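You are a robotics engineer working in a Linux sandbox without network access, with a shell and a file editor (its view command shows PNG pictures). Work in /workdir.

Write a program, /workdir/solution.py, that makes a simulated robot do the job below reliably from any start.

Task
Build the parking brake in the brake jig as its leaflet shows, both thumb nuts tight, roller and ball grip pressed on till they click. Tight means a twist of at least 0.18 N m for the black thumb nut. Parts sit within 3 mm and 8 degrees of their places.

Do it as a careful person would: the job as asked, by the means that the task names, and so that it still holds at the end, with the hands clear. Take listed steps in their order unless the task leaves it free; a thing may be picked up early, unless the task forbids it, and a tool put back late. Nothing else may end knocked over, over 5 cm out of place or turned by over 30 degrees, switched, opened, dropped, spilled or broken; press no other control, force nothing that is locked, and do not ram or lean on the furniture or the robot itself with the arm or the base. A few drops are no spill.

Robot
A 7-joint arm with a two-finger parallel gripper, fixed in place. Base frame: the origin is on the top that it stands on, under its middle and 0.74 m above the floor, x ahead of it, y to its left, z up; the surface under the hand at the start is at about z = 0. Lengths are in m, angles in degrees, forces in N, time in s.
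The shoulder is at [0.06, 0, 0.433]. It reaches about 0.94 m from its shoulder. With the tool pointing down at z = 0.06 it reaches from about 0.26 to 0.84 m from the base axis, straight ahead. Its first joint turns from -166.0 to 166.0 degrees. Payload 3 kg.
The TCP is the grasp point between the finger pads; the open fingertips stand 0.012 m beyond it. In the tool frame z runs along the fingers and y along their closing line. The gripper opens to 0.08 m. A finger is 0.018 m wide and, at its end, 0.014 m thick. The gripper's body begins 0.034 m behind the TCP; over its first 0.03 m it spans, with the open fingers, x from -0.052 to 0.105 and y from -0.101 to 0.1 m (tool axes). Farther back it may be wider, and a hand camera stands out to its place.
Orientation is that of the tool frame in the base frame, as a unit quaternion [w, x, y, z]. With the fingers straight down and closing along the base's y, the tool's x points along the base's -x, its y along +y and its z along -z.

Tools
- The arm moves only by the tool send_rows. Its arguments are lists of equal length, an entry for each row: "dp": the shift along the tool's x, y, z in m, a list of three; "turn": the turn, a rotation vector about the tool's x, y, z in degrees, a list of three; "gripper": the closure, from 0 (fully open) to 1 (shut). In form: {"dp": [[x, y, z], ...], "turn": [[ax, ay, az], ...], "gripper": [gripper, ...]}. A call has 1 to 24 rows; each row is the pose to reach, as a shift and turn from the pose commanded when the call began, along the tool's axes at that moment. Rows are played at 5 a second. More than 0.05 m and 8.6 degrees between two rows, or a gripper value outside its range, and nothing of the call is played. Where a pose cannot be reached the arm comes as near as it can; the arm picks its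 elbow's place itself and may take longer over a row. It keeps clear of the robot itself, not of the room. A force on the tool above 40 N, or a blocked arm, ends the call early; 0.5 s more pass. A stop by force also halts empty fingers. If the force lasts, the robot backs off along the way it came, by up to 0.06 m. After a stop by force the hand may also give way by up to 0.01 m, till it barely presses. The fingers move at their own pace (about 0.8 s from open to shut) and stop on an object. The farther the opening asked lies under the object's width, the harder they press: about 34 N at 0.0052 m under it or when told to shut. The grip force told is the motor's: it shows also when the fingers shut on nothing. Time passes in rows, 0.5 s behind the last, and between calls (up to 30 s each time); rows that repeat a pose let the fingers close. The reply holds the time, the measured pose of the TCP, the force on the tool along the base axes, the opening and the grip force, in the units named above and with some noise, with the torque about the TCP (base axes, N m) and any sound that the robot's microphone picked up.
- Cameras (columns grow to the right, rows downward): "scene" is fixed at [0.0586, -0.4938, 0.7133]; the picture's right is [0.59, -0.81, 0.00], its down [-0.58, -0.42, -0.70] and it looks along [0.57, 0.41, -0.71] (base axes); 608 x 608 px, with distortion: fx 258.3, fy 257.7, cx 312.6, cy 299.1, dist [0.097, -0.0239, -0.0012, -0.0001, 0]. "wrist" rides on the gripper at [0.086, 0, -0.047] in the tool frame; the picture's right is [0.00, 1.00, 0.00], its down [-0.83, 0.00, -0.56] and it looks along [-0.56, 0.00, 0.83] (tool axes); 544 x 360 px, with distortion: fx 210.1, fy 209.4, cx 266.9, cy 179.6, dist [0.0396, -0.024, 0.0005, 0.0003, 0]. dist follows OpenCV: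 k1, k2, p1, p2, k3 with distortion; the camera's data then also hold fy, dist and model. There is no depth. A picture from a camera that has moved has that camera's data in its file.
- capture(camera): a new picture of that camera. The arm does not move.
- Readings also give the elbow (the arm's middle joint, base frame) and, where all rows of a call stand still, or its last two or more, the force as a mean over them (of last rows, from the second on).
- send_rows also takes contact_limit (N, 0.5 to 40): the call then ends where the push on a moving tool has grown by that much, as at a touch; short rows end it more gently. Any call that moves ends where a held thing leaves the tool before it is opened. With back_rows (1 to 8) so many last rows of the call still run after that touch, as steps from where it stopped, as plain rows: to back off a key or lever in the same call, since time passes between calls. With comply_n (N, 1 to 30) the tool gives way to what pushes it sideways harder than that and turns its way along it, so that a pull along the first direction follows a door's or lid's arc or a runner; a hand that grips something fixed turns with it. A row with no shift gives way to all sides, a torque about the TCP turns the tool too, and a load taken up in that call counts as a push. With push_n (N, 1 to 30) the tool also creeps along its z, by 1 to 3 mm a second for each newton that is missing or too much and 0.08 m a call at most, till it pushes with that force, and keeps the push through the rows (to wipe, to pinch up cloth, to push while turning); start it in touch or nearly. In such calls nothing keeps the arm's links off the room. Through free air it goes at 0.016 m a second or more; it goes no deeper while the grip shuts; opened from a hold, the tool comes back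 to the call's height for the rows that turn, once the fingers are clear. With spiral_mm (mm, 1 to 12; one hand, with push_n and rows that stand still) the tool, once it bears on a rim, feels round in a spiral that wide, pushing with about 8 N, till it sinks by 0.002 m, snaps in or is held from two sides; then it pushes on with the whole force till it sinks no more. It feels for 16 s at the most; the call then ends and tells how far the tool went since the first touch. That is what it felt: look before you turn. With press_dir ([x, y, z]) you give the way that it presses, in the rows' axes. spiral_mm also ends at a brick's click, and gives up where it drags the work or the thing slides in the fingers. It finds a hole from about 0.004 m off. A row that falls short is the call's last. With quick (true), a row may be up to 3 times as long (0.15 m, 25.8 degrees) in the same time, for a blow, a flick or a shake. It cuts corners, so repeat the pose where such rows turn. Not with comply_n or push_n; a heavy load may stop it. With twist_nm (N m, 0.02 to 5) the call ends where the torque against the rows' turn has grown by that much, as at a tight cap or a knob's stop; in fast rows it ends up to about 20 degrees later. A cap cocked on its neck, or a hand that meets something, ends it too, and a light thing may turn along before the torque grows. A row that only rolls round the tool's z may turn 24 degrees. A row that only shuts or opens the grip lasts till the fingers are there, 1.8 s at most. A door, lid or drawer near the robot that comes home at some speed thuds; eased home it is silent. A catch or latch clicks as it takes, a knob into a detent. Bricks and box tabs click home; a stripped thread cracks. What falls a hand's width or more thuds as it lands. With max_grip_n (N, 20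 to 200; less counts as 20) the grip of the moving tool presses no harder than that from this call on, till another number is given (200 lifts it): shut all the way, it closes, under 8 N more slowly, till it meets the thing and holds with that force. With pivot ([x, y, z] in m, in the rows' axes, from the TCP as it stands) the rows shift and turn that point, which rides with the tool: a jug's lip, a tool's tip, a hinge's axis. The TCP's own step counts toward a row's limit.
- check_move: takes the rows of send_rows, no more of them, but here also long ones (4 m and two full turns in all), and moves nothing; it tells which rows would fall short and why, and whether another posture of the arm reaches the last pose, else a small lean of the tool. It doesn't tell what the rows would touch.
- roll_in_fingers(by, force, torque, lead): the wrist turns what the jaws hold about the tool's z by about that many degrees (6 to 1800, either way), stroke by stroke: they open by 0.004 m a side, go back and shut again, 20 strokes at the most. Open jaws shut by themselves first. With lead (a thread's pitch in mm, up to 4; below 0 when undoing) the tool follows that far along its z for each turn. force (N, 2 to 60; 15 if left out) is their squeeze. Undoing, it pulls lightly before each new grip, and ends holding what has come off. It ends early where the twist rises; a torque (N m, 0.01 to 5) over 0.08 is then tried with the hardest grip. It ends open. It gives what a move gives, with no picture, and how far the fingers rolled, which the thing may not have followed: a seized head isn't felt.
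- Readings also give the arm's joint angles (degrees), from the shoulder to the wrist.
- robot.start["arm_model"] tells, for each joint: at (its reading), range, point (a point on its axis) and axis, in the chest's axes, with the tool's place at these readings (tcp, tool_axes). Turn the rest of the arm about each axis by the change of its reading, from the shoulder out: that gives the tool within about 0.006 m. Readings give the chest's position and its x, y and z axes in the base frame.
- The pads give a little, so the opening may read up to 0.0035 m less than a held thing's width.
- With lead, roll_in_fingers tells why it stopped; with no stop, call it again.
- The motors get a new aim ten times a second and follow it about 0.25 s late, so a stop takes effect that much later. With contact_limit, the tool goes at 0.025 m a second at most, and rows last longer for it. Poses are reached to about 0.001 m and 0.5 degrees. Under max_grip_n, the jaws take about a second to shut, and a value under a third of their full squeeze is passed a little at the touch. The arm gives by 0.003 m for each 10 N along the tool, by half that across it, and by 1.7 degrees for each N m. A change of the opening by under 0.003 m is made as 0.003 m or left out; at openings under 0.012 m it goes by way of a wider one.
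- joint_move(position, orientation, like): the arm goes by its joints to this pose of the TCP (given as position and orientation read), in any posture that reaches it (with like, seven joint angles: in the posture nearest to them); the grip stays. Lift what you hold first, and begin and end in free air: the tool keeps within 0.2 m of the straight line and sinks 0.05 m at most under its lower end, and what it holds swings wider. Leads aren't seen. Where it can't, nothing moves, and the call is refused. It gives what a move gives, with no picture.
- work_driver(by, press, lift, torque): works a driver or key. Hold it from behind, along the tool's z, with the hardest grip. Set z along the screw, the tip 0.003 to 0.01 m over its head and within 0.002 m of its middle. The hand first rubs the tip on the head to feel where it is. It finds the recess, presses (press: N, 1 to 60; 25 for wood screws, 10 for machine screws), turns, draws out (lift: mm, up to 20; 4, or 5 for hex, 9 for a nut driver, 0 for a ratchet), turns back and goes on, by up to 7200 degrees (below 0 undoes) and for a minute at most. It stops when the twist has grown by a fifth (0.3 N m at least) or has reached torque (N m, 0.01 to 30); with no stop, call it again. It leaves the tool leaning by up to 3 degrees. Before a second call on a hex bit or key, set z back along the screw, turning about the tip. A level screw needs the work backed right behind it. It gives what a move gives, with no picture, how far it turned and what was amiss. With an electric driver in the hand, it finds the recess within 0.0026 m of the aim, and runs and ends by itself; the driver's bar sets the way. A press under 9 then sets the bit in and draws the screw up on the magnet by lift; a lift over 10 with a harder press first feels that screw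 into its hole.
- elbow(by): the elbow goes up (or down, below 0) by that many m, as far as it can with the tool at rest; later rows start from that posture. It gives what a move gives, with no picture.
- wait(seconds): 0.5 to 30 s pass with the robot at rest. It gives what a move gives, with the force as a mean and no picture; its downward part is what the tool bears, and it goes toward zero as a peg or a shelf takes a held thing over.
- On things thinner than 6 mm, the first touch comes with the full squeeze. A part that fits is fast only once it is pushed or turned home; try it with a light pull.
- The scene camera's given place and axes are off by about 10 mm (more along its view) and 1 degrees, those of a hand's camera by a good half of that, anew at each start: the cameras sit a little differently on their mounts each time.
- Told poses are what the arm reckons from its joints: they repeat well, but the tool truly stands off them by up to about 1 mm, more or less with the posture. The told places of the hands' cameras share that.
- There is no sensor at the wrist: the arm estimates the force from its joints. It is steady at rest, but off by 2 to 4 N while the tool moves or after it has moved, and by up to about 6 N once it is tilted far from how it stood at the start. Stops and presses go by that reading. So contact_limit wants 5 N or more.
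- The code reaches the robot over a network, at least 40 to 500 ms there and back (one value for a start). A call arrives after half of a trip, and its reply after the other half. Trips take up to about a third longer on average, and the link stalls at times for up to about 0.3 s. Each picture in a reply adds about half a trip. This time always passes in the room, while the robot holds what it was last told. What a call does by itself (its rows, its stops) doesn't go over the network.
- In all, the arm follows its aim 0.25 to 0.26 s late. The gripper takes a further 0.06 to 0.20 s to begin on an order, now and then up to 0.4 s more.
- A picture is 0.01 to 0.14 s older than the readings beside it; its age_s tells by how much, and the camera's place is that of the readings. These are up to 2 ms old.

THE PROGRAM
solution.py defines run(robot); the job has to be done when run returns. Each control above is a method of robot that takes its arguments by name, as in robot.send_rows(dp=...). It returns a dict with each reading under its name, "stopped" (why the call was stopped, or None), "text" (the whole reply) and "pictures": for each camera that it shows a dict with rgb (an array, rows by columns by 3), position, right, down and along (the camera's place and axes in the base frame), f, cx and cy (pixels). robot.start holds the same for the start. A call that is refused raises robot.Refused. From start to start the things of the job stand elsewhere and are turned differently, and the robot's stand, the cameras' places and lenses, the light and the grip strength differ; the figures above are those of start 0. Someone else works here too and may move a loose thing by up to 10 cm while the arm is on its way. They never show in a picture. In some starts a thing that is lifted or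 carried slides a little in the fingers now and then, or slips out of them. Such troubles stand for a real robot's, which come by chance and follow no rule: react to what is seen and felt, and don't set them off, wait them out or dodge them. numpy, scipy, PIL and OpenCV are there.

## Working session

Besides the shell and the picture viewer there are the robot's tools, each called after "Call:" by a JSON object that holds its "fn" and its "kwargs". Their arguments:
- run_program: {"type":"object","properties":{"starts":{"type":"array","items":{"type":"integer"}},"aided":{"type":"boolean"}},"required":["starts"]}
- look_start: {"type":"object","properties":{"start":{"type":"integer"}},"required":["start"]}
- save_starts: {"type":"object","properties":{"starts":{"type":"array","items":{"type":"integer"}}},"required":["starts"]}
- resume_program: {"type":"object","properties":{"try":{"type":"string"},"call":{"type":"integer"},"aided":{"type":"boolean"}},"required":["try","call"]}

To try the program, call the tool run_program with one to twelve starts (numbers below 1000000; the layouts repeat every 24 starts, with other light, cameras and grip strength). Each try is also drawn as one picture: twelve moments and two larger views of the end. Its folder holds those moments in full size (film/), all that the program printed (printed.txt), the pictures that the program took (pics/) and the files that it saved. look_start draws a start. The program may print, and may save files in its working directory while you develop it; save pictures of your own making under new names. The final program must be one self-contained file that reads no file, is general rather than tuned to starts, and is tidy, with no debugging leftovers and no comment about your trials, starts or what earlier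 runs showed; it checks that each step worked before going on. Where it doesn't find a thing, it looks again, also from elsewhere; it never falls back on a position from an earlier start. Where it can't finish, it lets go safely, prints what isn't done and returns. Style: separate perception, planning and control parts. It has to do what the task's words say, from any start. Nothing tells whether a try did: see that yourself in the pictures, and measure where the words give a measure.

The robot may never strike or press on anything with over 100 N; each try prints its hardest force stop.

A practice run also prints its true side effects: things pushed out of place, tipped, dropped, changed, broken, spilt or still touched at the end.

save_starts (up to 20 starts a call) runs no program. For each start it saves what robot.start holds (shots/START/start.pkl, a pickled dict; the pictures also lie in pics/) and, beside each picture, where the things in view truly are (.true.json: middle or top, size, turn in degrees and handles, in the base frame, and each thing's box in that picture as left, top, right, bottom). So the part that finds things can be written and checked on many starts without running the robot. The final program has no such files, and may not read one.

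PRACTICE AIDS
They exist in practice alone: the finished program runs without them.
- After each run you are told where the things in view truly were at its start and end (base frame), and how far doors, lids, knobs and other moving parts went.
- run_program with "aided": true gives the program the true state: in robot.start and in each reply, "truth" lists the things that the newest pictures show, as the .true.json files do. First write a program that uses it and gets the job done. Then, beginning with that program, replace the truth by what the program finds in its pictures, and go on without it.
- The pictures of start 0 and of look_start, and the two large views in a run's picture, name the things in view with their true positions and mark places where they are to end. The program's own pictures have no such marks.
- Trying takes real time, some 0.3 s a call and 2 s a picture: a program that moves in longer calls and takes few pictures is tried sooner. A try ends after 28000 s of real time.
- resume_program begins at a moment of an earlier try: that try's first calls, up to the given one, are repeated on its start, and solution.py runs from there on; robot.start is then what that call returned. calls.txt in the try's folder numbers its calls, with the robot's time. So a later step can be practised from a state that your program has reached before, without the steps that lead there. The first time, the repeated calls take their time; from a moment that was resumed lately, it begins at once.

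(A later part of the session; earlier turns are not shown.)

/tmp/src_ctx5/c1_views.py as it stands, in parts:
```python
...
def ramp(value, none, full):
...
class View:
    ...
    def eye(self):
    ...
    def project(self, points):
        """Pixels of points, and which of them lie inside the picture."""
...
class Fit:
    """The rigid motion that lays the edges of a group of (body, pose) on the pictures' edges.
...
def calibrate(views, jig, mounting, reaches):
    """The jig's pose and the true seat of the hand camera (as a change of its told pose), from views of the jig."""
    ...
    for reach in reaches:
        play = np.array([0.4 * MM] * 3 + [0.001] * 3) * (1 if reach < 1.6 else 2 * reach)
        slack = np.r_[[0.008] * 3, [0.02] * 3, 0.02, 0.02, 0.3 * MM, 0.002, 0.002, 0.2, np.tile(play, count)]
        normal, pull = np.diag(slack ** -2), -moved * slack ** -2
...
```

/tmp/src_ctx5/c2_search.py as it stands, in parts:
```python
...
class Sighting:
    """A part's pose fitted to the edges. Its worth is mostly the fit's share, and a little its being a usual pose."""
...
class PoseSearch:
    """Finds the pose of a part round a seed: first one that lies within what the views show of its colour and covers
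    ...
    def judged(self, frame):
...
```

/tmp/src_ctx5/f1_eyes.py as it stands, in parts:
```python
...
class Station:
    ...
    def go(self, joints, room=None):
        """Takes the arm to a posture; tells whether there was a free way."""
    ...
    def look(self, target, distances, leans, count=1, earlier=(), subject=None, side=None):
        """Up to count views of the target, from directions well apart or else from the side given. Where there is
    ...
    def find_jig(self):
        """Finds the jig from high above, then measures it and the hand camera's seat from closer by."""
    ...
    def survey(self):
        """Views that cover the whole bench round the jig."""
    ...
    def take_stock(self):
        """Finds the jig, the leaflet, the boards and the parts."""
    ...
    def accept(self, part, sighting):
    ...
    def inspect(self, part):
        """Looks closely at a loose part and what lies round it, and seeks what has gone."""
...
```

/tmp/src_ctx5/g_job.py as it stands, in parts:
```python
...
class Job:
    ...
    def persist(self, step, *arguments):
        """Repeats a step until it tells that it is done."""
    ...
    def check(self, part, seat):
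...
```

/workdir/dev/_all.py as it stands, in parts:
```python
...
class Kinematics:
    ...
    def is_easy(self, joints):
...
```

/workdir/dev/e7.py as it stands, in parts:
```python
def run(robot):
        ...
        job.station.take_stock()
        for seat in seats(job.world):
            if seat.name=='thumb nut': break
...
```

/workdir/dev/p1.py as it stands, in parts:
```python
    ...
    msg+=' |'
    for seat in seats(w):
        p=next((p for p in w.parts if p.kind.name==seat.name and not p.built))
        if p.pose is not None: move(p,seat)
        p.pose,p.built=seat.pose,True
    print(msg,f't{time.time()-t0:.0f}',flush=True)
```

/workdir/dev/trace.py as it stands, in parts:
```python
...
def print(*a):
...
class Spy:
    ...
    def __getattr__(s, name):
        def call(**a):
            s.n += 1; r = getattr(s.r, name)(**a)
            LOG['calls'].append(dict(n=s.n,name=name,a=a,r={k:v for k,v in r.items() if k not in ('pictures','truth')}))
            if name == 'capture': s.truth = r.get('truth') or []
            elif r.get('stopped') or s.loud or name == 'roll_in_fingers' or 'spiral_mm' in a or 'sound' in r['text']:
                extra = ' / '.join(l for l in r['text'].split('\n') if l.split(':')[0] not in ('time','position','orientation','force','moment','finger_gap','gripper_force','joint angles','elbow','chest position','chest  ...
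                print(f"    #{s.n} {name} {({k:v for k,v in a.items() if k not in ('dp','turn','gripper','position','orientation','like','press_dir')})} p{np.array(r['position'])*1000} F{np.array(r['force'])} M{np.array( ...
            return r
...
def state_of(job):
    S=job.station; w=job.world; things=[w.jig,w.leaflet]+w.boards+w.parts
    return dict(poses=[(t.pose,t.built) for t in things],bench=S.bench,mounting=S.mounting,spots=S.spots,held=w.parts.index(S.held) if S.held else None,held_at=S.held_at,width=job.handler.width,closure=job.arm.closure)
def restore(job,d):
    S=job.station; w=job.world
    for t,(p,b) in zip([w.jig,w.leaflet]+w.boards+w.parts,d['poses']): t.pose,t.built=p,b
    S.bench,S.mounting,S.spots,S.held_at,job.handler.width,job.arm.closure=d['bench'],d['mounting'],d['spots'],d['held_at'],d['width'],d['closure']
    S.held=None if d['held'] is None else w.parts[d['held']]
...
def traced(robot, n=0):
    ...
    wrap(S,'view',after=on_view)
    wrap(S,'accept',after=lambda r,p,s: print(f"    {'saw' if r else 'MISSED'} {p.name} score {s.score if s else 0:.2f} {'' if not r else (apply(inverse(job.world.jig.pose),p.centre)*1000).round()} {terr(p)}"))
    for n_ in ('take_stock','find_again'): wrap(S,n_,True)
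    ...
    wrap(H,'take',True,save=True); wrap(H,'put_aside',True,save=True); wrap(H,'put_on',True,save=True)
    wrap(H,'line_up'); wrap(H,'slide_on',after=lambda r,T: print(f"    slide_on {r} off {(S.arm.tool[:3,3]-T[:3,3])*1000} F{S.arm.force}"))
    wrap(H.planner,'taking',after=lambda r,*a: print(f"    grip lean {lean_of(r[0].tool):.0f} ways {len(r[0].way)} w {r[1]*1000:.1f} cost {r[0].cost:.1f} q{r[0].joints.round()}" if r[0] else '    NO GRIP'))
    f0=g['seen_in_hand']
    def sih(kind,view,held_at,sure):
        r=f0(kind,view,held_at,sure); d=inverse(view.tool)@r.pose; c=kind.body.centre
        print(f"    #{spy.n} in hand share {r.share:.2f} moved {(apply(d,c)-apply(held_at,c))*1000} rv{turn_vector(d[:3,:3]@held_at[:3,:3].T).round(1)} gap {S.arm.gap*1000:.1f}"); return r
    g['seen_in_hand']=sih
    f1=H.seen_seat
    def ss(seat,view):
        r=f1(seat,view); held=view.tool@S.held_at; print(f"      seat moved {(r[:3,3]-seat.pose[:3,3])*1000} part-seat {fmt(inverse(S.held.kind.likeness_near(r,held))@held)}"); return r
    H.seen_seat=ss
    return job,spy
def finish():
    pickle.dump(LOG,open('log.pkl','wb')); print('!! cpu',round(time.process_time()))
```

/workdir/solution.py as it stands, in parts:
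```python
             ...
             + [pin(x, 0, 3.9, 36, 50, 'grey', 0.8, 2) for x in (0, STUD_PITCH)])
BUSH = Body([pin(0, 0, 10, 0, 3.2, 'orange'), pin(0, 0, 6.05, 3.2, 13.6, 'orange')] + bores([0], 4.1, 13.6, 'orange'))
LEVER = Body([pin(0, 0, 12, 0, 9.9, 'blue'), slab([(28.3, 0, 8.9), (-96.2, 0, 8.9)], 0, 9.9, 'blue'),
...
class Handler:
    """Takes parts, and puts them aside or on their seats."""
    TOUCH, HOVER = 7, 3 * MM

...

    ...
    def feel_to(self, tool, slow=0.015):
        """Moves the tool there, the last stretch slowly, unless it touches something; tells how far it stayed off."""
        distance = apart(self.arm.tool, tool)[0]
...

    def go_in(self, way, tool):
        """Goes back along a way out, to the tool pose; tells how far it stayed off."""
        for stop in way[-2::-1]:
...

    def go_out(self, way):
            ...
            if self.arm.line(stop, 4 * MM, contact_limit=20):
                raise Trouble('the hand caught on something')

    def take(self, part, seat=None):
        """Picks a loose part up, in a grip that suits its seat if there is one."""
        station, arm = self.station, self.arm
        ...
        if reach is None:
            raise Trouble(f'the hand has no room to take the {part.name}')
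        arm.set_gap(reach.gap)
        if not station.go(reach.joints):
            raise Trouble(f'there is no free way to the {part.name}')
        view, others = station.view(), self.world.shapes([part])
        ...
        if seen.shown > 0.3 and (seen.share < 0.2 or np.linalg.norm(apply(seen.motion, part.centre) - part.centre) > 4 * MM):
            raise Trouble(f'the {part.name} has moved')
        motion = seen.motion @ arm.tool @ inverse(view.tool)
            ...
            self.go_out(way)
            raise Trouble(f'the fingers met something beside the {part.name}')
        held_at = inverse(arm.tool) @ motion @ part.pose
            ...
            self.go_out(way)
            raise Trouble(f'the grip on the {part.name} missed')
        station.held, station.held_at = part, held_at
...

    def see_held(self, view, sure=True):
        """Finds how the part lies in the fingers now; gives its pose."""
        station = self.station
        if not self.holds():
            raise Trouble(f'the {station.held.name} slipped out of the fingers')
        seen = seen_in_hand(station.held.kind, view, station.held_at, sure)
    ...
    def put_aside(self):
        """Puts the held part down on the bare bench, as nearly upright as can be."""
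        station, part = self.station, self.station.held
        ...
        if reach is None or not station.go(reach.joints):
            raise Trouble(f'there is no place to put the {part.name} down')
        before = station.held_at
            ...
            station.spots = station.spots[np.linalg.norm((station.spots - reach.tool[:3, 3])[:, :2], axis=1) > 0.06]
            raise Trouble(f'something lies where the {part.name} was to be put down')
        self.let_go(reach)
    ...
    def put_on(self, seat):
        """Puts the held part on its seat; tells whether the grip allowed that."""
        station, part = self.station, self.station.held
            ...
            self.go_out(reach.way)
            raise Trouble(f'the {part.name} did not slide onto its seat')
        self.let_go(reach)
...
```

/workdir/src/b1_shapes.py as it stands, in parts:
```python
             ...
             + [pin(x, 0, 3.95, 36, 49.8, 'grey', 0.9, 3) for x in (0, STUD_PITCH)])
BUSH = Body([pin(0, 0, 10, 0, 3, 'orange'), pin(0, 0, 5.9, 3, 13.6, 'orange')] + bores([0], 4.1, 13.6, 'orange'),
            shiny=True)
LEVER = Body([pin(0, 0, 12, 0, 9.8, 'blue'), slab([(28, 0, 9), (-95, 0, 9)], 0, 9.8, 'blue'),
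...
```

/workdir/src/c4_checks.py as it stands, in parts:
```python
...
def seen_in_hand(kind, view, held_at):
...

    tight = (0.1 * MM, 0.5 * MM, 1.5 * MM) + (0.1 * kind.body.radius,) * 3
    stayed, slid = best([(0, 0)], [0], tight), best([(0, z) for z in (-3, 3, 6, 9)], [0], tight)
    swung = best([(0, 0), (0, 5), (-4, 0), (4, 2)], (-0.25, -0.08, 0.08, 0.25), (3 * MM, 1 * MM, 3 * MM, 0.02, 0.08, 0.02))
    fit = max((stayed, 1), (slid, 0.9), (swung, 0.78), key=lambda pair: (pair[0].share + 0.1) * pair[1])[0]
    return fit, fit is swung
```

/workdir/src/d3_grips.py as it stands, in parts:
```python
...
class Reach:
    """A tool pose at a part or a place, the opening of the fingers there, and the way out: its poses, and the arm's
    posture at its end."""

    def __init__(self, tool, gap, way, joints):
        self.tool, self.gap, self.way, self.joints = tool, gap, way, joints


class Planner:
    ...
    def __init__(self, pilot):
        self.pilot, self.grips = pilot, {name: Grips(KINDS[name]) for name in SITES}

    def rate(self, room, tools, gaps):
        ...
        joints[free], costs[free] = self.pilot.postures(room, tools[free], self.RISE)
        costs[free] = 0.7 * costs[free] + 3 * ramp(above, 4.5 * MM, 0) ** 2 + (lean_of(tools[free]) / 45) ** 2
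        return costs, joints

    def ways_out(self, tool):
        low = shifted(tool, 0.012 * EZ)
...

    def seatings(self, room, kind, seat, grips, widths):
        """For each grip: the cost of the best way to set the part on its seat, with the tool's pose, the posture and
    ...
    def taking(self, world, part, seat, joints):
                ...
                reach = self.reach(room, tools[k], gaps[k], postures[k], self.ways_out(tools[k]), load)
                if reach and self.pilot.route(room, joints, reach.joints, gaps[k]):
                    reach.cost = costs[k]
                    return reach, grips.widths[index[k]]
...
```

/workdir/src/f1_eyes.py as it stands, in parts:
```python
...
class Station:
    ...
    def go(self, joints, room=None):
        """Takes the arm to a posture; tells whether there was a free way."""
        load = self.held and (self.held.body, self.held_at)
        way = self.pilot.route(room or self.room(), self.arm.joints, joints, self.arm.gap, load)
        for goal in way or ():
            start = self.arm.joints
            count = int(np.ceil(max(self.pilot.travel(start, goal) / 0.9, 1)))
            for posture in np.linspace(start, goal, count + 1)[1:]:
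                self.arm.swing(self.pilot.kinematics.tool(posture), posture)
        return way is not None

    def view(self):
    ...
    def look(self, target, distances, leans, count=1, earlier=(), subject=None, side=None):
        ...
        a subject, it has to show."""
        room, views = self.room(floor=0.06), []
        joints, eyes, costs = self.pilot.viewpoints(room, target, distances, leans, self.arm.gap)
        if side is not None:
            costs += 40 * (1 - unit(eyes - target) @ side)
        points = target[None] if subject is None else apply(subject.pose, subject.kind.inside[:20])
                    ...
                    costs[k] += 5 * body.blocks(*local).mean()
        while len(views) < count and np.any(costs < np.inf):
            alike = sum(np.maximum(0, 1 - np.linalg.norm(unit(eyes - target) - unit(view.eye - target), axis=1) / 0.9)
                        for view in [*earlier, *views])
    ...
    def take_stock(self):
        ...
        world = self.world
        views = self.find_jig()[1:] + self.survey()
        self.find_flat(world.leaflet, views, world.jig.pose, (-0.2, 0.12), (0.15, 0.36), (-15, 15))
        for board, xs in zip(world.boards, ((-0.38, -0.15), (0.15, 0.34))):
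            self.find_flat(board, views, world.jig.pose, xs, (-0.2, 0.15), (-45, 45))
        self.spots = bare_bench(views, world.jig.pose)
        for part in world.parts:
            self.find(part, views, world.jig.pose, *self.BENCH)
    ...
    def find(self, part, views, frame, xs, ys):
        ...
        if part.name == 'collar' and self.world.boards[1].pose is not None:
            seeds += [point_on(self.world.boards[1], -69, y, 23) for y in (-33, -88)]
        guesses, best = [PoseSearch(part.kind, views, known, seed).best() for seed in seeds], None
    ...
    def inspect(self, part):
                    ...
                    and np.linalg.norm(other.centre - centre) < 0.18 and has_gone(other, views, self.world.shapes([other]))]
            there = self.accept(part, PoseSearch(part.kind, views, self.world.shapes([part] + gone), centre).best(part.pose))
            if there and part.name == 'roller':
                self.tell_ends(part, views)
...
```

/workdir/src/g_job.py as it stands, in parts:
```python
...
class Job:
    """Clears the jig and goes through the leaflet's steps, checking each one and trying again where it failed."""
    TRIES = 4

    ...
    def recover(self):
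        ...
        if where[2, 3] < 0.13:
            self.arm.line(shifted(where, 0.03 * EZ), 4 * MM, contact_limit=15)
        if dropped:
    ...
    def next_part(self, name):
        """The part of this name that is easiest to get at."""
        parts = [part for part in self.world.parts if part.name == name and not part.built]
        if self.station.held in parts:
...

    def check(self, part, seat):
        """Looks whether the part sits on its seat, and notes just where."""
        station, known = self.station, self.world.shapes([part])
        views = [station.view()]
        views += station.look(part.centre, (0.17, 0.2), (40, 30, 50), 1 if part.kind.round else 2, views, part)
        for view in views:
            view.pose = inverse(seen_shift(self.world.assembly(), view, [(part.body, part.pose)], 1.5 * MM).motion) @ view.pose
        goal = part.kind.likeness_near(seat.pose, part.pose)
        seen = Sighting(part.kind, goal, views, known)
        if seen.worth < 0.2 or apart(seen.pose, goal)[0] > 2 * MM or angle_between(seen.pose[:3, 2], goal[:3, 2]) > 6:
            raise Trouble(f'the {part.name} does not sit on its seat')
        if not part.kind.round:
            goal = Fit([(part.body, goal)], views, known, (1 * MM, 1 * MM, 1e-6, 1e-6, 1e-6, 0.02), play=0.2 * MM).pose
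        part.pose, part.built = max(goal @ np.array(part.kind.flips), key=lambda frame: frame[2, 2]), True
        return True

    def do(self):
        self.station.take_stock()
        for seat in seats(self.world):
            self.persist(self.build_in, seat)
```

```bash
cd /workdir; python3 - <<'E'
def sub(path, old, new, count=1):
    s=open(path).read(); assert old in s, (path, old[:60]); open(path,'w').write(s.replace(old,new,count))
sub('src/b1_shapes.py',"""+ bores([0], 4.1, 13.6, 'orange'),
            shiny=True)""","""+ bores([0], 4.1, 13.6, 'orange'))""")
sub('src/c4_checks.py','''    tight = (0.1 * MM, 0.5 * MM, 1.5 * MM) + (0.1 * kind.body.radius,) * 3
    stayed, slid = best([(0, 0)], [0], tight), best([(0, z) for z in (-3, 3, 6, 9)], [0], tight)
    swung = best([(0, 0), (0, 5), (-4, 0), (4, 2)], (-0.25, -0.08, 0.08, 0.25), (3 * MM, 1 * MM, 3 * MM, 0.02, 0.08, 0.02))
    fit = max((stayed, 1), (slid, 0.9), (swung, 0.78), key=lambda pair: (pair[0].share + 0.1) * pair[1])[0]
    return fit, fit is swung
''','''    def outdoes(fit, other):
        pixels = [view.project(apply(frame, kind.skin))[0] for frame in (fit.pose, other.pose)]
        return fit.share > 1.15 * other.share + 0.02 and np.linalg.norm(pixels[0] - pixels[1], axis=1).max() > 3.5

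    tight = (0.1 * MM, 0.5 * MM, 1.5 * MM) + (0.1 * kind.body.radius,) * 3
    stayed, slid = best([(0, 0)], [0], tight), best([(0, z) for z in (-3, 3, 6, 9)], [0], tight)
    swung = best([(0, 0), (0, 5), (-4, 0), (4, 2)], (-0.25, -0.08, 0.08, 0.25), (3 * MM, 1 * MM, 3 * MM, 0.02, 0.08, 0.02))
    straight = slid if outdoes(slid, stayed) else stayed
    return (swung, True) if outdoes(swung, straight) else (straight, False)
''')
# calibration
sub('src/c1_views.py','''        play = np.array([0.4 * MM] * 3 + [0.001] * 3) * (1 if reach < 1.6 else 2 * reach)
        slack = np.r_[[0.008] * 3, [0.02] * 3, 0.02, 0.02, 0.3 * MM, 0.002, 0.002, 0.2, np.tile(play, count)]''','''        play = np.array([0.3 * MM] * 3 + [0.0005] * 3) * (1 if reach < 1.6 else 3 * reach)
        slack = np.r_[[0.008] * 3, [0.02] * 3, 0.02, 0.02, 0.5 * MM, 0.001, 0.001, 0.2, np.tile(play, count)]''')

p='src/f1_eyes.py'
sub(p,'''        load = self.held and (self.held.body, self.held_at)
        way = self.pilot.route(room or self.room(), self.arm.joints, joints, self.arm.gap, load)
        for goal in way or ():
            start = self.arm.joints
            count = int(np.ceil(max(self.pilot.travel(start, goal) / 0.9, 1)))
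            for posture in np.linspace(start, goal, count + 1)[1:]:
                self.arm.swing(self.pilot.kinematics.tool(posture), posture)
        return way is not None
''','''        arm, room, load = self.arm, room or self.room(), self.held and (self.held.body, self.held_at)
        for longest in (0.9, 0.3):
            way = self.pilot.route(room, arm.joints, joints, arm.gap, load)
            try:
                for goal in way or ():
                    count = int(np.ceil(max(self.pilot.travel(arm.joints, goal) / longest, 1)))
                    for posture in np.linspace(arm.joints, goal, count + 1)[1:]:
                        arm.swing(self.pilot.kinematics.tool(posture), posture)
                return way is not None
            except Refusal:
                self.back_off()
        return False

    def back_off(self):
        """Takes the hand up a little, and towards the middle of the arm's reach."""
        outward = self.arm.aim[:3, 3] * (1, 1, 0)
        for step in (0.03 * EZ, np.clip(0.5 - np.linalg.norm(outward), -0.04, 0.04) * unit(outward)):
            self.arm.line(shifted(self.arm.aim, step), 4 * MM, contact_limit=12)
''')
sub(p,'''        while len(views) < count and np.any(costs < np.inf):
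            alike''','''        for _ in range(count + 5):
            if len(views) == count or not np.any(costs < np.inf):
                break
            alike''')
sub(p,'''        room, views = self.room(floor=0.06), []
        joints, eyes, costs = self.pilot.viewpoints(room, target, distances, leans, self.arm.gap)
''','''        room, views = self.room(floor=0.06), []
        joints, eyes, costs = self.pilot.viewpoints(room, target, distances, leans, self.arm.gap)
        room = self.room(floor=np.clip(self.arm.aim[2, 3] - 0.03, 0, 0.06))
''')
sub(p,'''        views = self.find_jig()[1:] + self.survey()
''','''        views = self.find_jig()[1:] + self.survey()
        near = [view for view in views if np.linalg.norm(view.eye - world.jig.centre) < 0.45]
        world.jig.pose, self.mounting = calibrate(near, world.jig.pose, self.mounting, (2, 1.5, 1, 1, 1))
        for view in views:
            view.pose = view.told @ self.mounting
''')
sub(p,"for y in (-33, -88)]","for y in (-33, -89)]")
sub(p,"point_on(self.world.boards[1], -69,","point_on(self.world.boards[1], -67.5,")
sub(p,'''            there = self.accept(part, PoseSearch(part.kind, views, self.world.shapes([part] + gone), centre).best(part.pose))
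''','''            there = self.accept(part, PoseSearch(part.kind, views, self.world.shapes([part] + gone), centre).confirm(part.pose))
''')
s=open(p).read()
s+='''
    def follow(self, views, others, disturbed=False):
        """Notes from views of the jig where the built parts sit; gives the last view's motion (see register)."""
        motions = [register(view, self.world.assembly(), others) for view in views]
        follow_assembly(self.world, views, others, disturbed)
        return motions[-1]
'''
open(p,'w').write(s)
s=open('src/c2_search.py').read()
s+='''
    def confirm(self, frame):
        """The sighting of a part that is likely to be in this pose still, or None."""
        if len(self.views) > 1 and len(self.rays) >= 20:
            sighting = max(self.judged(frame), key=lambda sighting: sighting.merit)
            if sighting.score > 0.45 and sighting.merit > 0.35 and apart(sighting.pose, frame)[0] < 2 * MM:
                return sighting
        return self.best(frame)
'''
open('src/c2_search.py','w').write(s)

p='src/d3_grips.py'
sub(p,'''    """A tool pose at a part or a place, the opening of the fingers there, and the way out: its poses, and the arm's
    posture at its end."""

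    def __init__(self, tool, gap, way, joints):
        self.tool, self.gap, self.way, self.joints = tool, gap, way, joints
''','''    """A tool pose at a part or a place, the opening of the fingers there, the poses on the way out, and the arm's
    posture where the way in begins."""

    def __init__(self, tool, gap, way, joints):
        self.tool, self.gap, self.way, self.joints = tool, gap, way, joints
''')
sub(p,'''        self.pilot, self.grips = pilot, {name: Grips(KINDS[name]) for name in SITES}
''','''        self.pilot, self.grips, self.failures = pilot, {name: Grips(KINDS[name]) for name in SITES}, []
''')
sub(p,'''        costs[free] = 0.7 * costs[free] + 3 * ramp(above, 4.5 * MM, 0) ** 2 + (lean_of(tools[free]) / 45) ** 2
''','''        costs[free] = 0.7 * costs[free] + 3 * ramp(above, 4.5 * MM, 0) ** 2 + (lean_of(tools[free]) / 45) ** 2
        for failure in self.failures:
            costs += 2 * ramp(np.linalg.norm((tools - failure) * (1, 1, 1, 40), axis=(1, 2)), 1, 0)
''')
sub(p,'''    def seatings(self''','''    def overlook(self, room, reach):
        """Lets the way in begin where the camera looks nearly straight down on the grip, if there is room."""
        top = reach.way[-1]
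        aside = (reach.tool[:3, 3] - apply(top, CAMERA[:3, 3])) * (1, 1, 0)
        aside *= np.clip(1 - 0.03 / np.linalg.norm(aside), 0, 0.7)
        tools = np.array([shifted(top, share * (aside + 0.01 * EZ)) for share in np.linspace(0.2, 1, 5)])
        joints = self.pilot.follow(room, reach.joints, tools) if room.for_hand(tools, reach.gap).min() > 8 * MM else None
        if joints is not None and self.pilot.kinematics.is_easy(joints):
            reach.joints = joints
        return reach

    def seatings(self''')
sub(p,'''                if reach and self.pilot.route(room, joints, reach.joints, gaps[k]):
''','''                if reach and self.pilot.route(room, joints, self.overlook(room, reach).joints, gaps[k]):
''')
E
cat > src/f2_hands.py <<'E'


# ======================================================================================================================
# Control: handling parts
# ======================================================================================================================

class Handler:
    """Takes parts, and puts them aside or on their seats."""
    TOUCH, FIRM, HOVER = 7, 12, 3 * MM
    PECKS = np.array([(0, 0), (1.1, 0), (-1.1, 0), (0, 1), (0, -1), (2.2, 0), (-2.2, 0), (1.2, 1.2), (-1.2, -1.2),
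                      (1.2, -1.2), (-1.2, 1.2)]) * MM

    def __init__(self, station):
        self.station, self.arm, self.world = station, station.arm, station.world
        self.planner = Planner(station.pilot)
        self.width, self.askew = 0.0, False

    def holds(self):
        return self.arm.gap > self.width - 4.5 * MM

    def feel_to(self, tool, slow=0.015):
        """Moves the tool there, the last stretch slowly, unless it touches something; tells how far it stayed off."""
        distance = apart(self.arm.aim, tool)[0]
        far = distance > slow + 3 * MM
        if not (far and self.arm.line(blend(tool, self.arm.aim, slow / distance), 4 * MM, contact_limit=self.TOUCH + 2)):
            self.arm.line(tool, 1.5 * MM, contact_limit=self.TOUCH)
        return apart(self.arm.tool, tool)[0]

    def go_in(self, way, tool):
        """Goes back along a way out, to the tool pose; tells how far it stayed off."""
        for stop in way[::-1]:
            if apart(self.arm.aim, stop)[0] > 5 * MM and self.arm.line(stop, 4 * MM, contact_limit=self.TOUCH + 2):
                return apart(self.arm.tool, tool)[0]
        return self.feel_to(tool)

    def go_out(self, way):
        for stop in way:
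            if self.arm.line(stop, 4 * MM, contact_limit=20):
                raise Trouble('the hand caught on something')

    def sight(self, part):
        """The motion from where a part was seen to where the arm has to reach for it."""
        view, others = self.station.view(), self.world.shapes([part])
        seen = Fit([(part.body, part.pose)], [view], others, (3 * MM, 3 * MM, 0.2 * MM, 0.002, 0.002, 0.05), play=0.01 * MM)
        if seen.shown > 0.3 and (seen.share < 0.2 or np.linalg.norm(apply(seen.motion, part.centre) - part.centre) > 4 * MM):
            raise Trouble(f'the {part.name} has moved')
        part.pose = seen.pose
        return seen.motion, self.arm.tool[:3, 3] - view.tool[:3, 3]

    def take(self, part, seat=None):
        """Picks a loose part up, in a grip that suits its seat if there is one."""
        station, arm = self.station, self.arm
        station.inspect(part)
        level = angle_between(part.pose[:3, 2], EZ) < 0.5
        reach, self.width = self.planner.taking(self.world, part, seat if level or not part.kind.round else None, arm.joints)
        if reach is None:
            raise Trouble(f'the hand has no room to take the {part.name}')
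        self.planner.failures.append(reach.tool)
        held_at = inverse(reach.tool) @ part.pose
        arm.set_gap(reach.gap)
        if not station.go(reach.joints):
            raise Trouble(f'there is no free way to the {part.name}')
        motion, offset = self.sight(part)
        tool, *way = shifted(motion @ np.array([reach.tool] + reach.way), offset)
        if self.go_in(way, tool) > 2.5 * MM:
            self.go_out(way)
            raise Trouble(f'the fingers met something beside the {part.name}')
        arm.set_gap(0)
        if not self.holds() or arm.gap > self.width + 4 * MM:
            arm.set_gap(reach.gap)
            self.go_out(way)
            raise Trouble(f'the grip on the {part.name} missed')
        station.held, self.askew = part, part.kind.round and not level
        station.held_at = shifted(held_at, apply(inverse(arm.tool), tool[:3, 3]) * (1, 0, 1))
        self.go_out(way)
        self.see_held(station.view())
        self.planner.failures.pop()

    def see_held(self, view):
        """Finds how the part lies in the fingers now; gives its pose."""
        station = self.station
        if not self.holds():
            raise Trouble(f'the {station.held.name} slipped out of the fingers')
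        seen, swung = seen_in_hand(station.held.kind, view, station.held_at)
        station.held_at = inverse(view.tool) @ seen.pose
        self.askew |= swung and station.held.kind.round
        return seen.pose

    def let_go(self, reach):
        station, part = self.station, self.station.held
        self.arm.ease()
        part.pose = self.arm.tool @ station.held_at
        self.arm.set_gap(min(self.width + self.planner.LET_GO, self.arm.FULL_GAP))
        station.held = None
        self.leave(reach)

    def leave(self, reach):
        self.go_out(shifted(reach.way, self.arm.aim[:3, 3] - reach.tool[:3, 3]))

    def put_aside(self):
        """Puts the held part down on the bare bench, as nearly upright as can be."""
        station, part = self.station, self.station.held
        reach = self.planner.parking(station.room(), part, station.held_at, self.width, station.spots, self.arm.joints)
        if reach is None or not station.go(reach.joints):
            raise Trouble(f'there is no place to put the {part.name} down')
        before = station.held_at
        self.see_held(station.view())
        sag = np.subtract(*(apply(reach.tool @ held_at, part.body.corners)[:, 2].min() for held_at in (before, station.held_at)))
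        if self.go_in(reach.way, shifted(reach.tool, (sag - 2 * MM) * EZ)) > 8 * MM:
            self.go_out(reach.way)
            station.spots = station.spots[np.linalg.norm((station.spots - reach.tool[:3, 3])[:, :2], axis=1) > 0.06]
            raise Trouble(f'something lies where the {part.name} was to be put down')
        self.let_go(reach)

    def line_up(self, seat):
        """Brings the held part just over its pins, by eye. Gives the tool's pose for the part to be seated, or None if
        the part sits askew in the fingers."""
        station, part = self.station, self.station.held
        for _ in range(4):
            view = station.view()
            held = self.see_held(view)
            if self.askew:
                return None
            goal = part.kind.likeness_near(station.follow([view], [(part.body, held)]) @ seat.pose, held)
            seated = shifted(goal @ inverse(station.held_at), self.arm.tool[:3, 3] - view.tool[:3, 3])
            hover = shifted(seated, (seat.entry + self.HOVER) * EZ)
            distance, angle = apart(self.arm.aim, hover)
            if distance < 2 * MM and angle < 1:
                break
            self.arm.line(hover, 2 * MM, contact_limit=self.TOUCH)
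        return seated

    def slide_on(self, seated, enough=2 * MM):
        """Lowers the held part till the tool is nearly there. Where it lands on a pin or a rim, it lifts and tries
        close by."""
        arm, along = self.arm, unit(seated[:3, 0] * (1, 1, 0))
        level, goals, limit = np.inf, [seated], self.TOUCH
        while goals:
            goal, lifted = goals.pop(0), shifted(arm.aim, 2 * MM * EZ * (level < np.inf))
            arm.rows([lifted, shifted(goal, (lifted[2, 3] - goal[2, 3]) * EZ)])
            arm.line(shifted(goal, -2 * MM * EZ), 1.5 * MM, contact_limit=limit)
            left, limit = arm.tool[2, 3] - seated[2, 3], self.FIRM
            if left < enough:
                return True
            if left < level - 3 * MM:
                level, goals = left, [shifted(goal, x * along + y * np.cross(EZ, along)) for x, y in self.PECKS]
        return False

    def put_on(self, seat):
        """Puts the held part on its seat; tells whether the grip allowed that."""
        station, part = self.station, self.station.held
        reach, short = self.planner.seating(station.room(), part, seat, station.held_at, self.width)
        if self.askew or reach is None or not station.go(reach.joints):
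            return False
        seated = self.line_up(seat)
        if seated is None:
            return False
        if not self.slide_on(shifted(seated, short * EZ)):
            self.askew = True
            self.go_out([shifted(self.arm.aim, (reach.way[-1][2, 3] - self.arm.aim[2, 3]) * EZ)])
            raise Trouble(f'the {part.name} did not slide onto its seat')
        self.let_go(reach)
        return True
E
python3 - <<'E'
def sub(path, old, new, count=1):
    s=open(path).read(); assert old in s, (path, old[:60]); open(path,'w').write(s.replace(old,new,count))
p='/workdir/src/g_job.py'
sub(p,"part.name == name and not part.built]","part.name == name and part not in self.world.assembly()]")
sub(p,"self.arm.line(shifted(where, 0.03 * EZ)","self.arm.line(shifted(self.arm.aim, 0.03 * EZ)")
s=open(p).read(); a=s.index("    def check(")
s=s[:a]+'''    def check(self, part, seat):
        """Looks whether the part sits on its seat, and notes just where."""
        station, views = self.station, [self.station.view()]
        views += station.look(part.centre, (0.17, 0.2), (40, 30, 50), 1 if part.kind.round else 2, views, part)
        station.follow(views, [(part.body, part.pose)], disturbed=True)
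        known, goal = self.world.shapes([part]), part.kind.likeness_near(seat.pose, part.pose)
        seen = Sighting(part.kind, goal, views, known)
        if seen.worth < 0.2 or apart(seen.pose, goal)[0] > 2 * MM or angle_between(seen.pose[:3, 2], goal[:3, 2]) > 6:
            raise Trouble(f'the {part.name} does not sit on its seat')
        seat.part, part.pose = part, seat.pose
        if not part.kind.round:
            part.pose = seen_in_place(part.body, seat.pose, views, known, 1 * MM)
        return True

    def do(self):
        self.station.take_stock()
        for seat in self.world.seats:
            self.persist(self.build_in, seat)
'''
open(p,'w').write(s)
p='/workdir/dev/trace.py'
sub(p,"poses=[(t.pose,t.built) for t in things],","poses=[t.pose for t in things],seats=[w.parts.index(s.part) if s.part else None for s in w.seats],aim=job.arm.aim,askew=job.handler.askew,")
sub(p,"    for t,(p,b) in zip([w.jig,w.leaflet]+w.boards+w.parts,d['poses']): t.pose,t.built=p,b\n","    for t,p in zip([w.jig,w.leaflet]+w.boards+w.parts,d['poses']): t.pose=p\n    for s,k in zip(w.seats,d['seats']): s.part=None if k is None else w.parts[k]\n    job.arm.aim,job.handler.askew=d['aim'],d['askew']\n")
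s=open(p).read(); a=s.index("    f0=g['seen_in_hand']"); b=s.index("    return job,spy")
s=s[:a]+'''    f0=g['seen_in_hand']
    def sih(kind,view,held_at):
        r,sw=f0(kind,view,held_at); d=inverse(view.tool)@r.pose; c=kind.body.centre
        print(f"    #{spy.n} in hand share {r.share:.2f} {'SWUNG ' if sw else ''}moved {(apply(d,c)-apply(held_at,c))*1000} rv{turn_vector(d[:3,:3]@held_at[:3,:3].T).round(1)} gap {S.arm.gap*1000:.1f}"); return r,sw
    g['seen_in_hand']=sih
    def on_follow(r,*a):
        J=job.world.jig.pose; offs=' '.join(f"{s.name[:5]}{(inverse(s.pose)@s.part.pose)[:2,3]*1000}{yaw_of(inverse(s.pose)@s.part.pose):.1f}" for s in job.world.seats if s.part and s.name in ('mount','lever','shoe arm'))
        print(f"      view off {(apply(r,J[:3,3])-J[:3,3])*1000} rv{turn_vector(r[:3,:3])} {offs}")
    wrap(S,'follow',after=on_follow)
    wrap(H,'sight',after=lambda r,p: print(f"    sight {(apply(r[0],p.centre)-p.centre)*1000} {terr(p)}"))
    fs=g['Sighting']
    class Sg(fs):
        def __init__(s,kind,frame,*a,**k):
            super().__init__(kind,frame,*a,**k)
            if tags and tags[-1].startswith('check'): print(f"      check worth {s.worth:.2f} {fmt(inverse(frame)@s.pose)}")
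    g['Sighting']=Sg
'''+s[b:]
s=s.replace("after=lambda r,T: print(f\"    slide_on","after=lambda r,T,*a: print(f\"    slide_on")
s=s.replace('''            s.n += 1; r = getattr(s.r, name)(**a)
''','''            s.n += 1
            try: r = getattr(s.r, name)(**a)
            except s.Refused as e:
                print(f"!! #{s.n} refused {name} {e} from {LOG['calls'][-1]['r'].get('joint angles')} to {np.round(a.get('like',0))}"); raise
''')
s=s.replace("""{extra[:400]}")""","""{extra.replace('the force on the tool changed by as much as was asked; the commanded pose now lies on the row','touch').replace("joints allow a turn about the tool's z of",'turn')[:400]}")""")
s=s.replace("""    wrap(S,'accept',after=lambda r,p,s: print(f"    {'saw' if r else 'MISSED'} {p.name} score {s.score if s else 0:.2f} ""","""    wrap(S,'accept',after=lambda r,p,s: print(f"    {'saw' if r else 'MISSED'} {p.name} score {s.score if s else 0:.2f}/{s.merit if s else 0:.2f} """)
open(p,'w').write(s)
sub('/workdir/dev/e7.py',"for seat in seats(job.world):","for seat in job.world.seats:")
sub('/workdir/dev/p1.py',"for seat in seats(w):","for seat in w.seats:")
sub('/workdir/dev/p1.py',"and not p.built))","and p not in w.assembly()))")
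sub('/workdir/dev/p1.py',"p.pose,p.built=seat.pose,True","p.pose,seat.part=seat.pose,p")
E
cd /workdir; sed -i 's/    TRIES = 4/    TRIES = 5/' src/g_job.py; dev/mk.sh dev/trace.py dev/e7.py; cd dev; OMP_NUM_THREADS=1 timeout 500 python3 p1.py 36 35; python3 -m pyflakes ../solution.py 2>&1 | head
```

```text
36(12): shoe(0>P0 t0) | moun[0>0 c1.0] bush[0>0 c0.3] bush[0>0 c0.3] leve[17>20 c7.3] shoe[0>0 c0.7] link[0>0 c1.3] coll[0>0 c0.3] coll[0>0 c0.7] cove[4>0 c0.7] thum[0>0 c0.3] thum[0>0 c0.2] roll(30>P60 t0) roll[0>0 c0.3] ball(19>P0 t70) ball(24>P50 t0) ball[0>0 c0.2] t54
35(11): bush(10>P10 t0) bush(0>P0 t0) roll(49>P40 t0) shoe(13>P0 t0) | moun[0>0 c1.0] bush[0>0 c0.3] bush[0>0 c0.3] leve[0>0 c0.5] shoe[0>0 c0.8] link[0>0 c1.3] coll[0>0 c0.3] collar:NOPARK cove[4>0 c0.7] thum[0>0 c0.3] thum(20>P20 t0) thum[0>0 c0.2] roll[0>0 c0.3] ball grip:NOGRIP t48
python3.13: No module named pyflakes
```

```bash
cd /workdir/dev; (OMP_NUM_THREADS=1 nohup python3 p1.py 24 25 26 27 28 29 30 31 32 33 34 37 38 39 40 41 42 43 44 45 46 47 > o1.txt 2>&1 &)
```

```text
(no output)
```

Call:
{"fn": "run_program", "kwargs": {"starts": [12,13], "aided": true}}

```text
start 12: the program ran to its end; ended at 1327 s after 678 calls; force stops 0; side effects: none; picture: runs/016_start12/film.png
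truly, at the start (base frame, m): studded brake mount middle [0.243, 0.443, 0.025], turned 3.0 degrees; flanged bronze bush middle [0.309, 0.325, 0.007], turned -176.0 degrees; white nylon collar middle [0.558, 0.202, 0.024], turned -4.0 degrees; flanged bronze bush middle [0.318, 0.444, 0.007], turned 19.0 degrees; white nylon collar middle [0.562, 0.257, 0.024], turned -4.0 degrees; long blue brake lever middle [0.05, 0.312, 0.021], turned -51.0 degrees; silver shoe arm middle [0.44, 0.229, 0.037], turned -90.0 degrees; orange toggle link middle [0.658, 0.193, 0.022], turned -4.0 degrees; grey brake cover middle [0.662, 0.263, 0.021], turned -4.0 degrees; black thumb nut middle [0.768, 0.221, 0.008], turned 71.0 degrees; black thumb nut middle [0.347, 0.401, 0.008], turned 70.0 degrees; red ball grip middle [0.581, 0.477, 0.015], turned -157.0 degrees; fluted shoe roller middle [0.41, 0.122, 0.011], turned 17.0 degrees
truly, at the end (base frame, m): studded brake mount middle [0.441, 0.309, 0.039], turned 0.0 degrees; white nylon collar middle [0.469, 0.291, 0.041], turned -93.0 degrees; long blue brake lever middle [0.388, 0.312, 0.037], turned 141.0 degrees; silver shoe arm middle [0.475, 0.256, 0.048], turned -81.0 degrees; orange toggle link middle [0.456, 0.262, 0.039], turned 151.0 degrees; grey brake cover middle [0.441, 0.283, 0.05], turned 0.0 degrees; black thumb nut middle [0.768, 0.221, 0.008], turned 71.0 degrees; black thumb nut middle [0.347, 0.401, 0.008], turned 70.0 degrees; red ball grip middle [0.581, 0.477, 0.015], turned -157.0 degrees; fluted shoe roller middle [0.41, 0.122, 0.011], turned 17.0 degrees; second brake kitting board middle [0.634, 0.285, 0.012], turned -4.0 degrees; brake leaflet middle [0.415, 0.626, 0.133], turned -2.0 degrees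; first brake kitting board middle [0.149, 0.252, 0.012], turned -15.0 degrees
Trying again: the grip on the bush missed.
    MISSED bush score 0.00/0.00  err[ 12.38 -98.42  -1.08] tilt 0/0
Trying again: the collar does not sit on its seat.
Trying again: the collar does not sit on its seat.
END 678
!! cpu 231

start 13: the program ran to its end; ended at 1390 s after 892 calls; force stops 0; side effects: none; picture: runs/016_start13/film.png
truly, at the start (base frame, m): studded brake mount middle [0.27, -0.012, 0.035], turned 55.0 degrees; flanged bronze bush middle [0.196, 0.086, 0.007], turned 41.0 degrees; white nylon collar middle [0.53, -0.403, 0.024], turned -10.0 degrees; flanged bronze bush middle [0.525, -0.06, 0.021], turned -106.0 degrees; white nylon collar middle [0.539, -0.349, 0.024], turned -10.0 degrees; long blue brake lever middle [0.527, 0.131, 0.018], turned -150.0 degrees; silver shoe arm middle [0.387, -0.186, 0.023], turned -103.0 degrees; orange toggle link middle [0.628, -0.422, 0.022], turned -10.0 degrees; grey brake cover middle [0.64, -0.353, 0.021], turned -10.0 degrees; black thumb nut middle [0.443, -0.017, 0.022], turned -79.0 degrees; black thumb nut middle [0.685, -0.066, 0.008], turned -153.0 degrees; red ball grip middle [0.509, -0.1, 0.031], turned -146.0 degrees; fluted shoe roller middle [0.612, -0.009, 0.011], turned -114.0 degrees; second brake kitting board middle [0.614, -0.328, 0.012], turned -10.0 degrees; first brake kitting board middle [0.346, 0.071, 0.012], turned -45.0 degrees
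truly, at the end (base frame, m): studded brake mount middle [0.27, -0.012, 0.035], turned 55.0 degrees; flanged bronze bush middle [0.196, 0.086, 0.007], turned 41.0 degrees; long blue brake lever middle [0.527, 0.131, 0.018], turned -150.0 degrees; silver shoe arm middle [0.387, -0.186, 0.023], turned -103.0 degrees; grey brake cover middle [0.64, -0.353, 0.021], turned -10.0 degrees; black thumb nut middle [0.323, -0.283, 0.008], turned -129.0 degrees; black thumb nut middle [0.685, -0.066, 0.008], turned -153.0 degrees; red ball grip middle [0.416, -0.303, 0.015], turned -99.0 degrees; fluted shoe roller middle [0.612, -0.009, 0.011], turned -114.0 degrees; second brake kitting board middle [0.614, -0.328, 0.012], turned -10.0 degrees; first brake kitting board middle [0.346, 0.071, 0.012], turned -45.0 degrees; brake leaflet middle [0.776, 0.158, 0.133], turned -42.0 degrees
    MISSED mount score 0.00/0.00  err[2.3  0.85 4.33] tilt 0/0
    MISSED mount score 0.00/0.00  
    MISSED mount score 0.00/0.00  err[1.21 1.11 3.96] tilt 0/0
    MISSED mount score 0.00/0.00  
    MISSED mount score 0.00/0.00  err[1.31 1.24 4.11] tilt 0/0
    MISSED mount score 0.00/0.00  
Trying again: the mount was not found.
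    MISSED mount score 0.00/0.00  err[1.14 1.26 3.82] tilt 0/0
    MISSED mount score 0.00/0.00  
    MISSED mount score 0.00/0.00  err[1.35 1.17 4.32] tilt 0/0
    MISSED mount score 0.00/0.00  
    MISSED mount score 0.00/0.00  err[1.36 1.14 4.11] tilt 0/0
    MISSED mount score 0.00/0.00  
Trying again: the mount was not found.
    MISSED mount score 0.00/0.00  err[1.26 1.05 3.88] tilt 0/0
    MISSED mount score 0.00/0.00  
    MISSED mount score 0.00/0.00  err[1.24 1.29 4.12] tilt 0/0
    MISSED mount score 0.00/0.00  
    MISSED mount score 0.00/0.00  err[1.31 1.21 3.87] tilt 0/0
    MISSED mount score 0.00/0.00  
Trying again: the mount was not found.
    MISSED mount score 0.00/0.00  err[1.27 1.17 3.81] tilt 0/0
    MISSED mount score 0.00/0.00  
    MISSED mount score 0.00/0.00  err[1.26 1.16 4.12] tilt 0/0
    MISSED mount score 0.00/0.00  
    MISSED mount score 0.00/0.00  err[1.15 1.18 4.3 ] tilt 0/0
    MISSED mount score 0.00/0.00  
Trying again: the mount was not found.
    MISSED mount score 0.00/0.00  err[1.2  1.09 3.85] tilt 0/0
    MISSED mount score 0.00/0.00  
    MISSED mount score 0.00/0.00  err[1.21 1.05 4.2 ] tilt 0/0
    MISSED mount score 0.00/0.00  
    MISSED mount score 0.00/0.00  err[1.23 1.15 4.14] tilt 0/0
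    MISSED mount score 0.00/0.00  
Trying again: the mount was not found.
Traceback (most recent call last):
  File "solution.py", line 2147, in run
    job.persist(job.build_in,seat)
    ~~~~~~~~~~~^^^^^^^^^^^^^^^^^^^
  File "solution.py", line 1990, in persist
    raise Trouble('too many tries failed')
<run_path>.Trouble: too many tries failed

!! cpu 274
```

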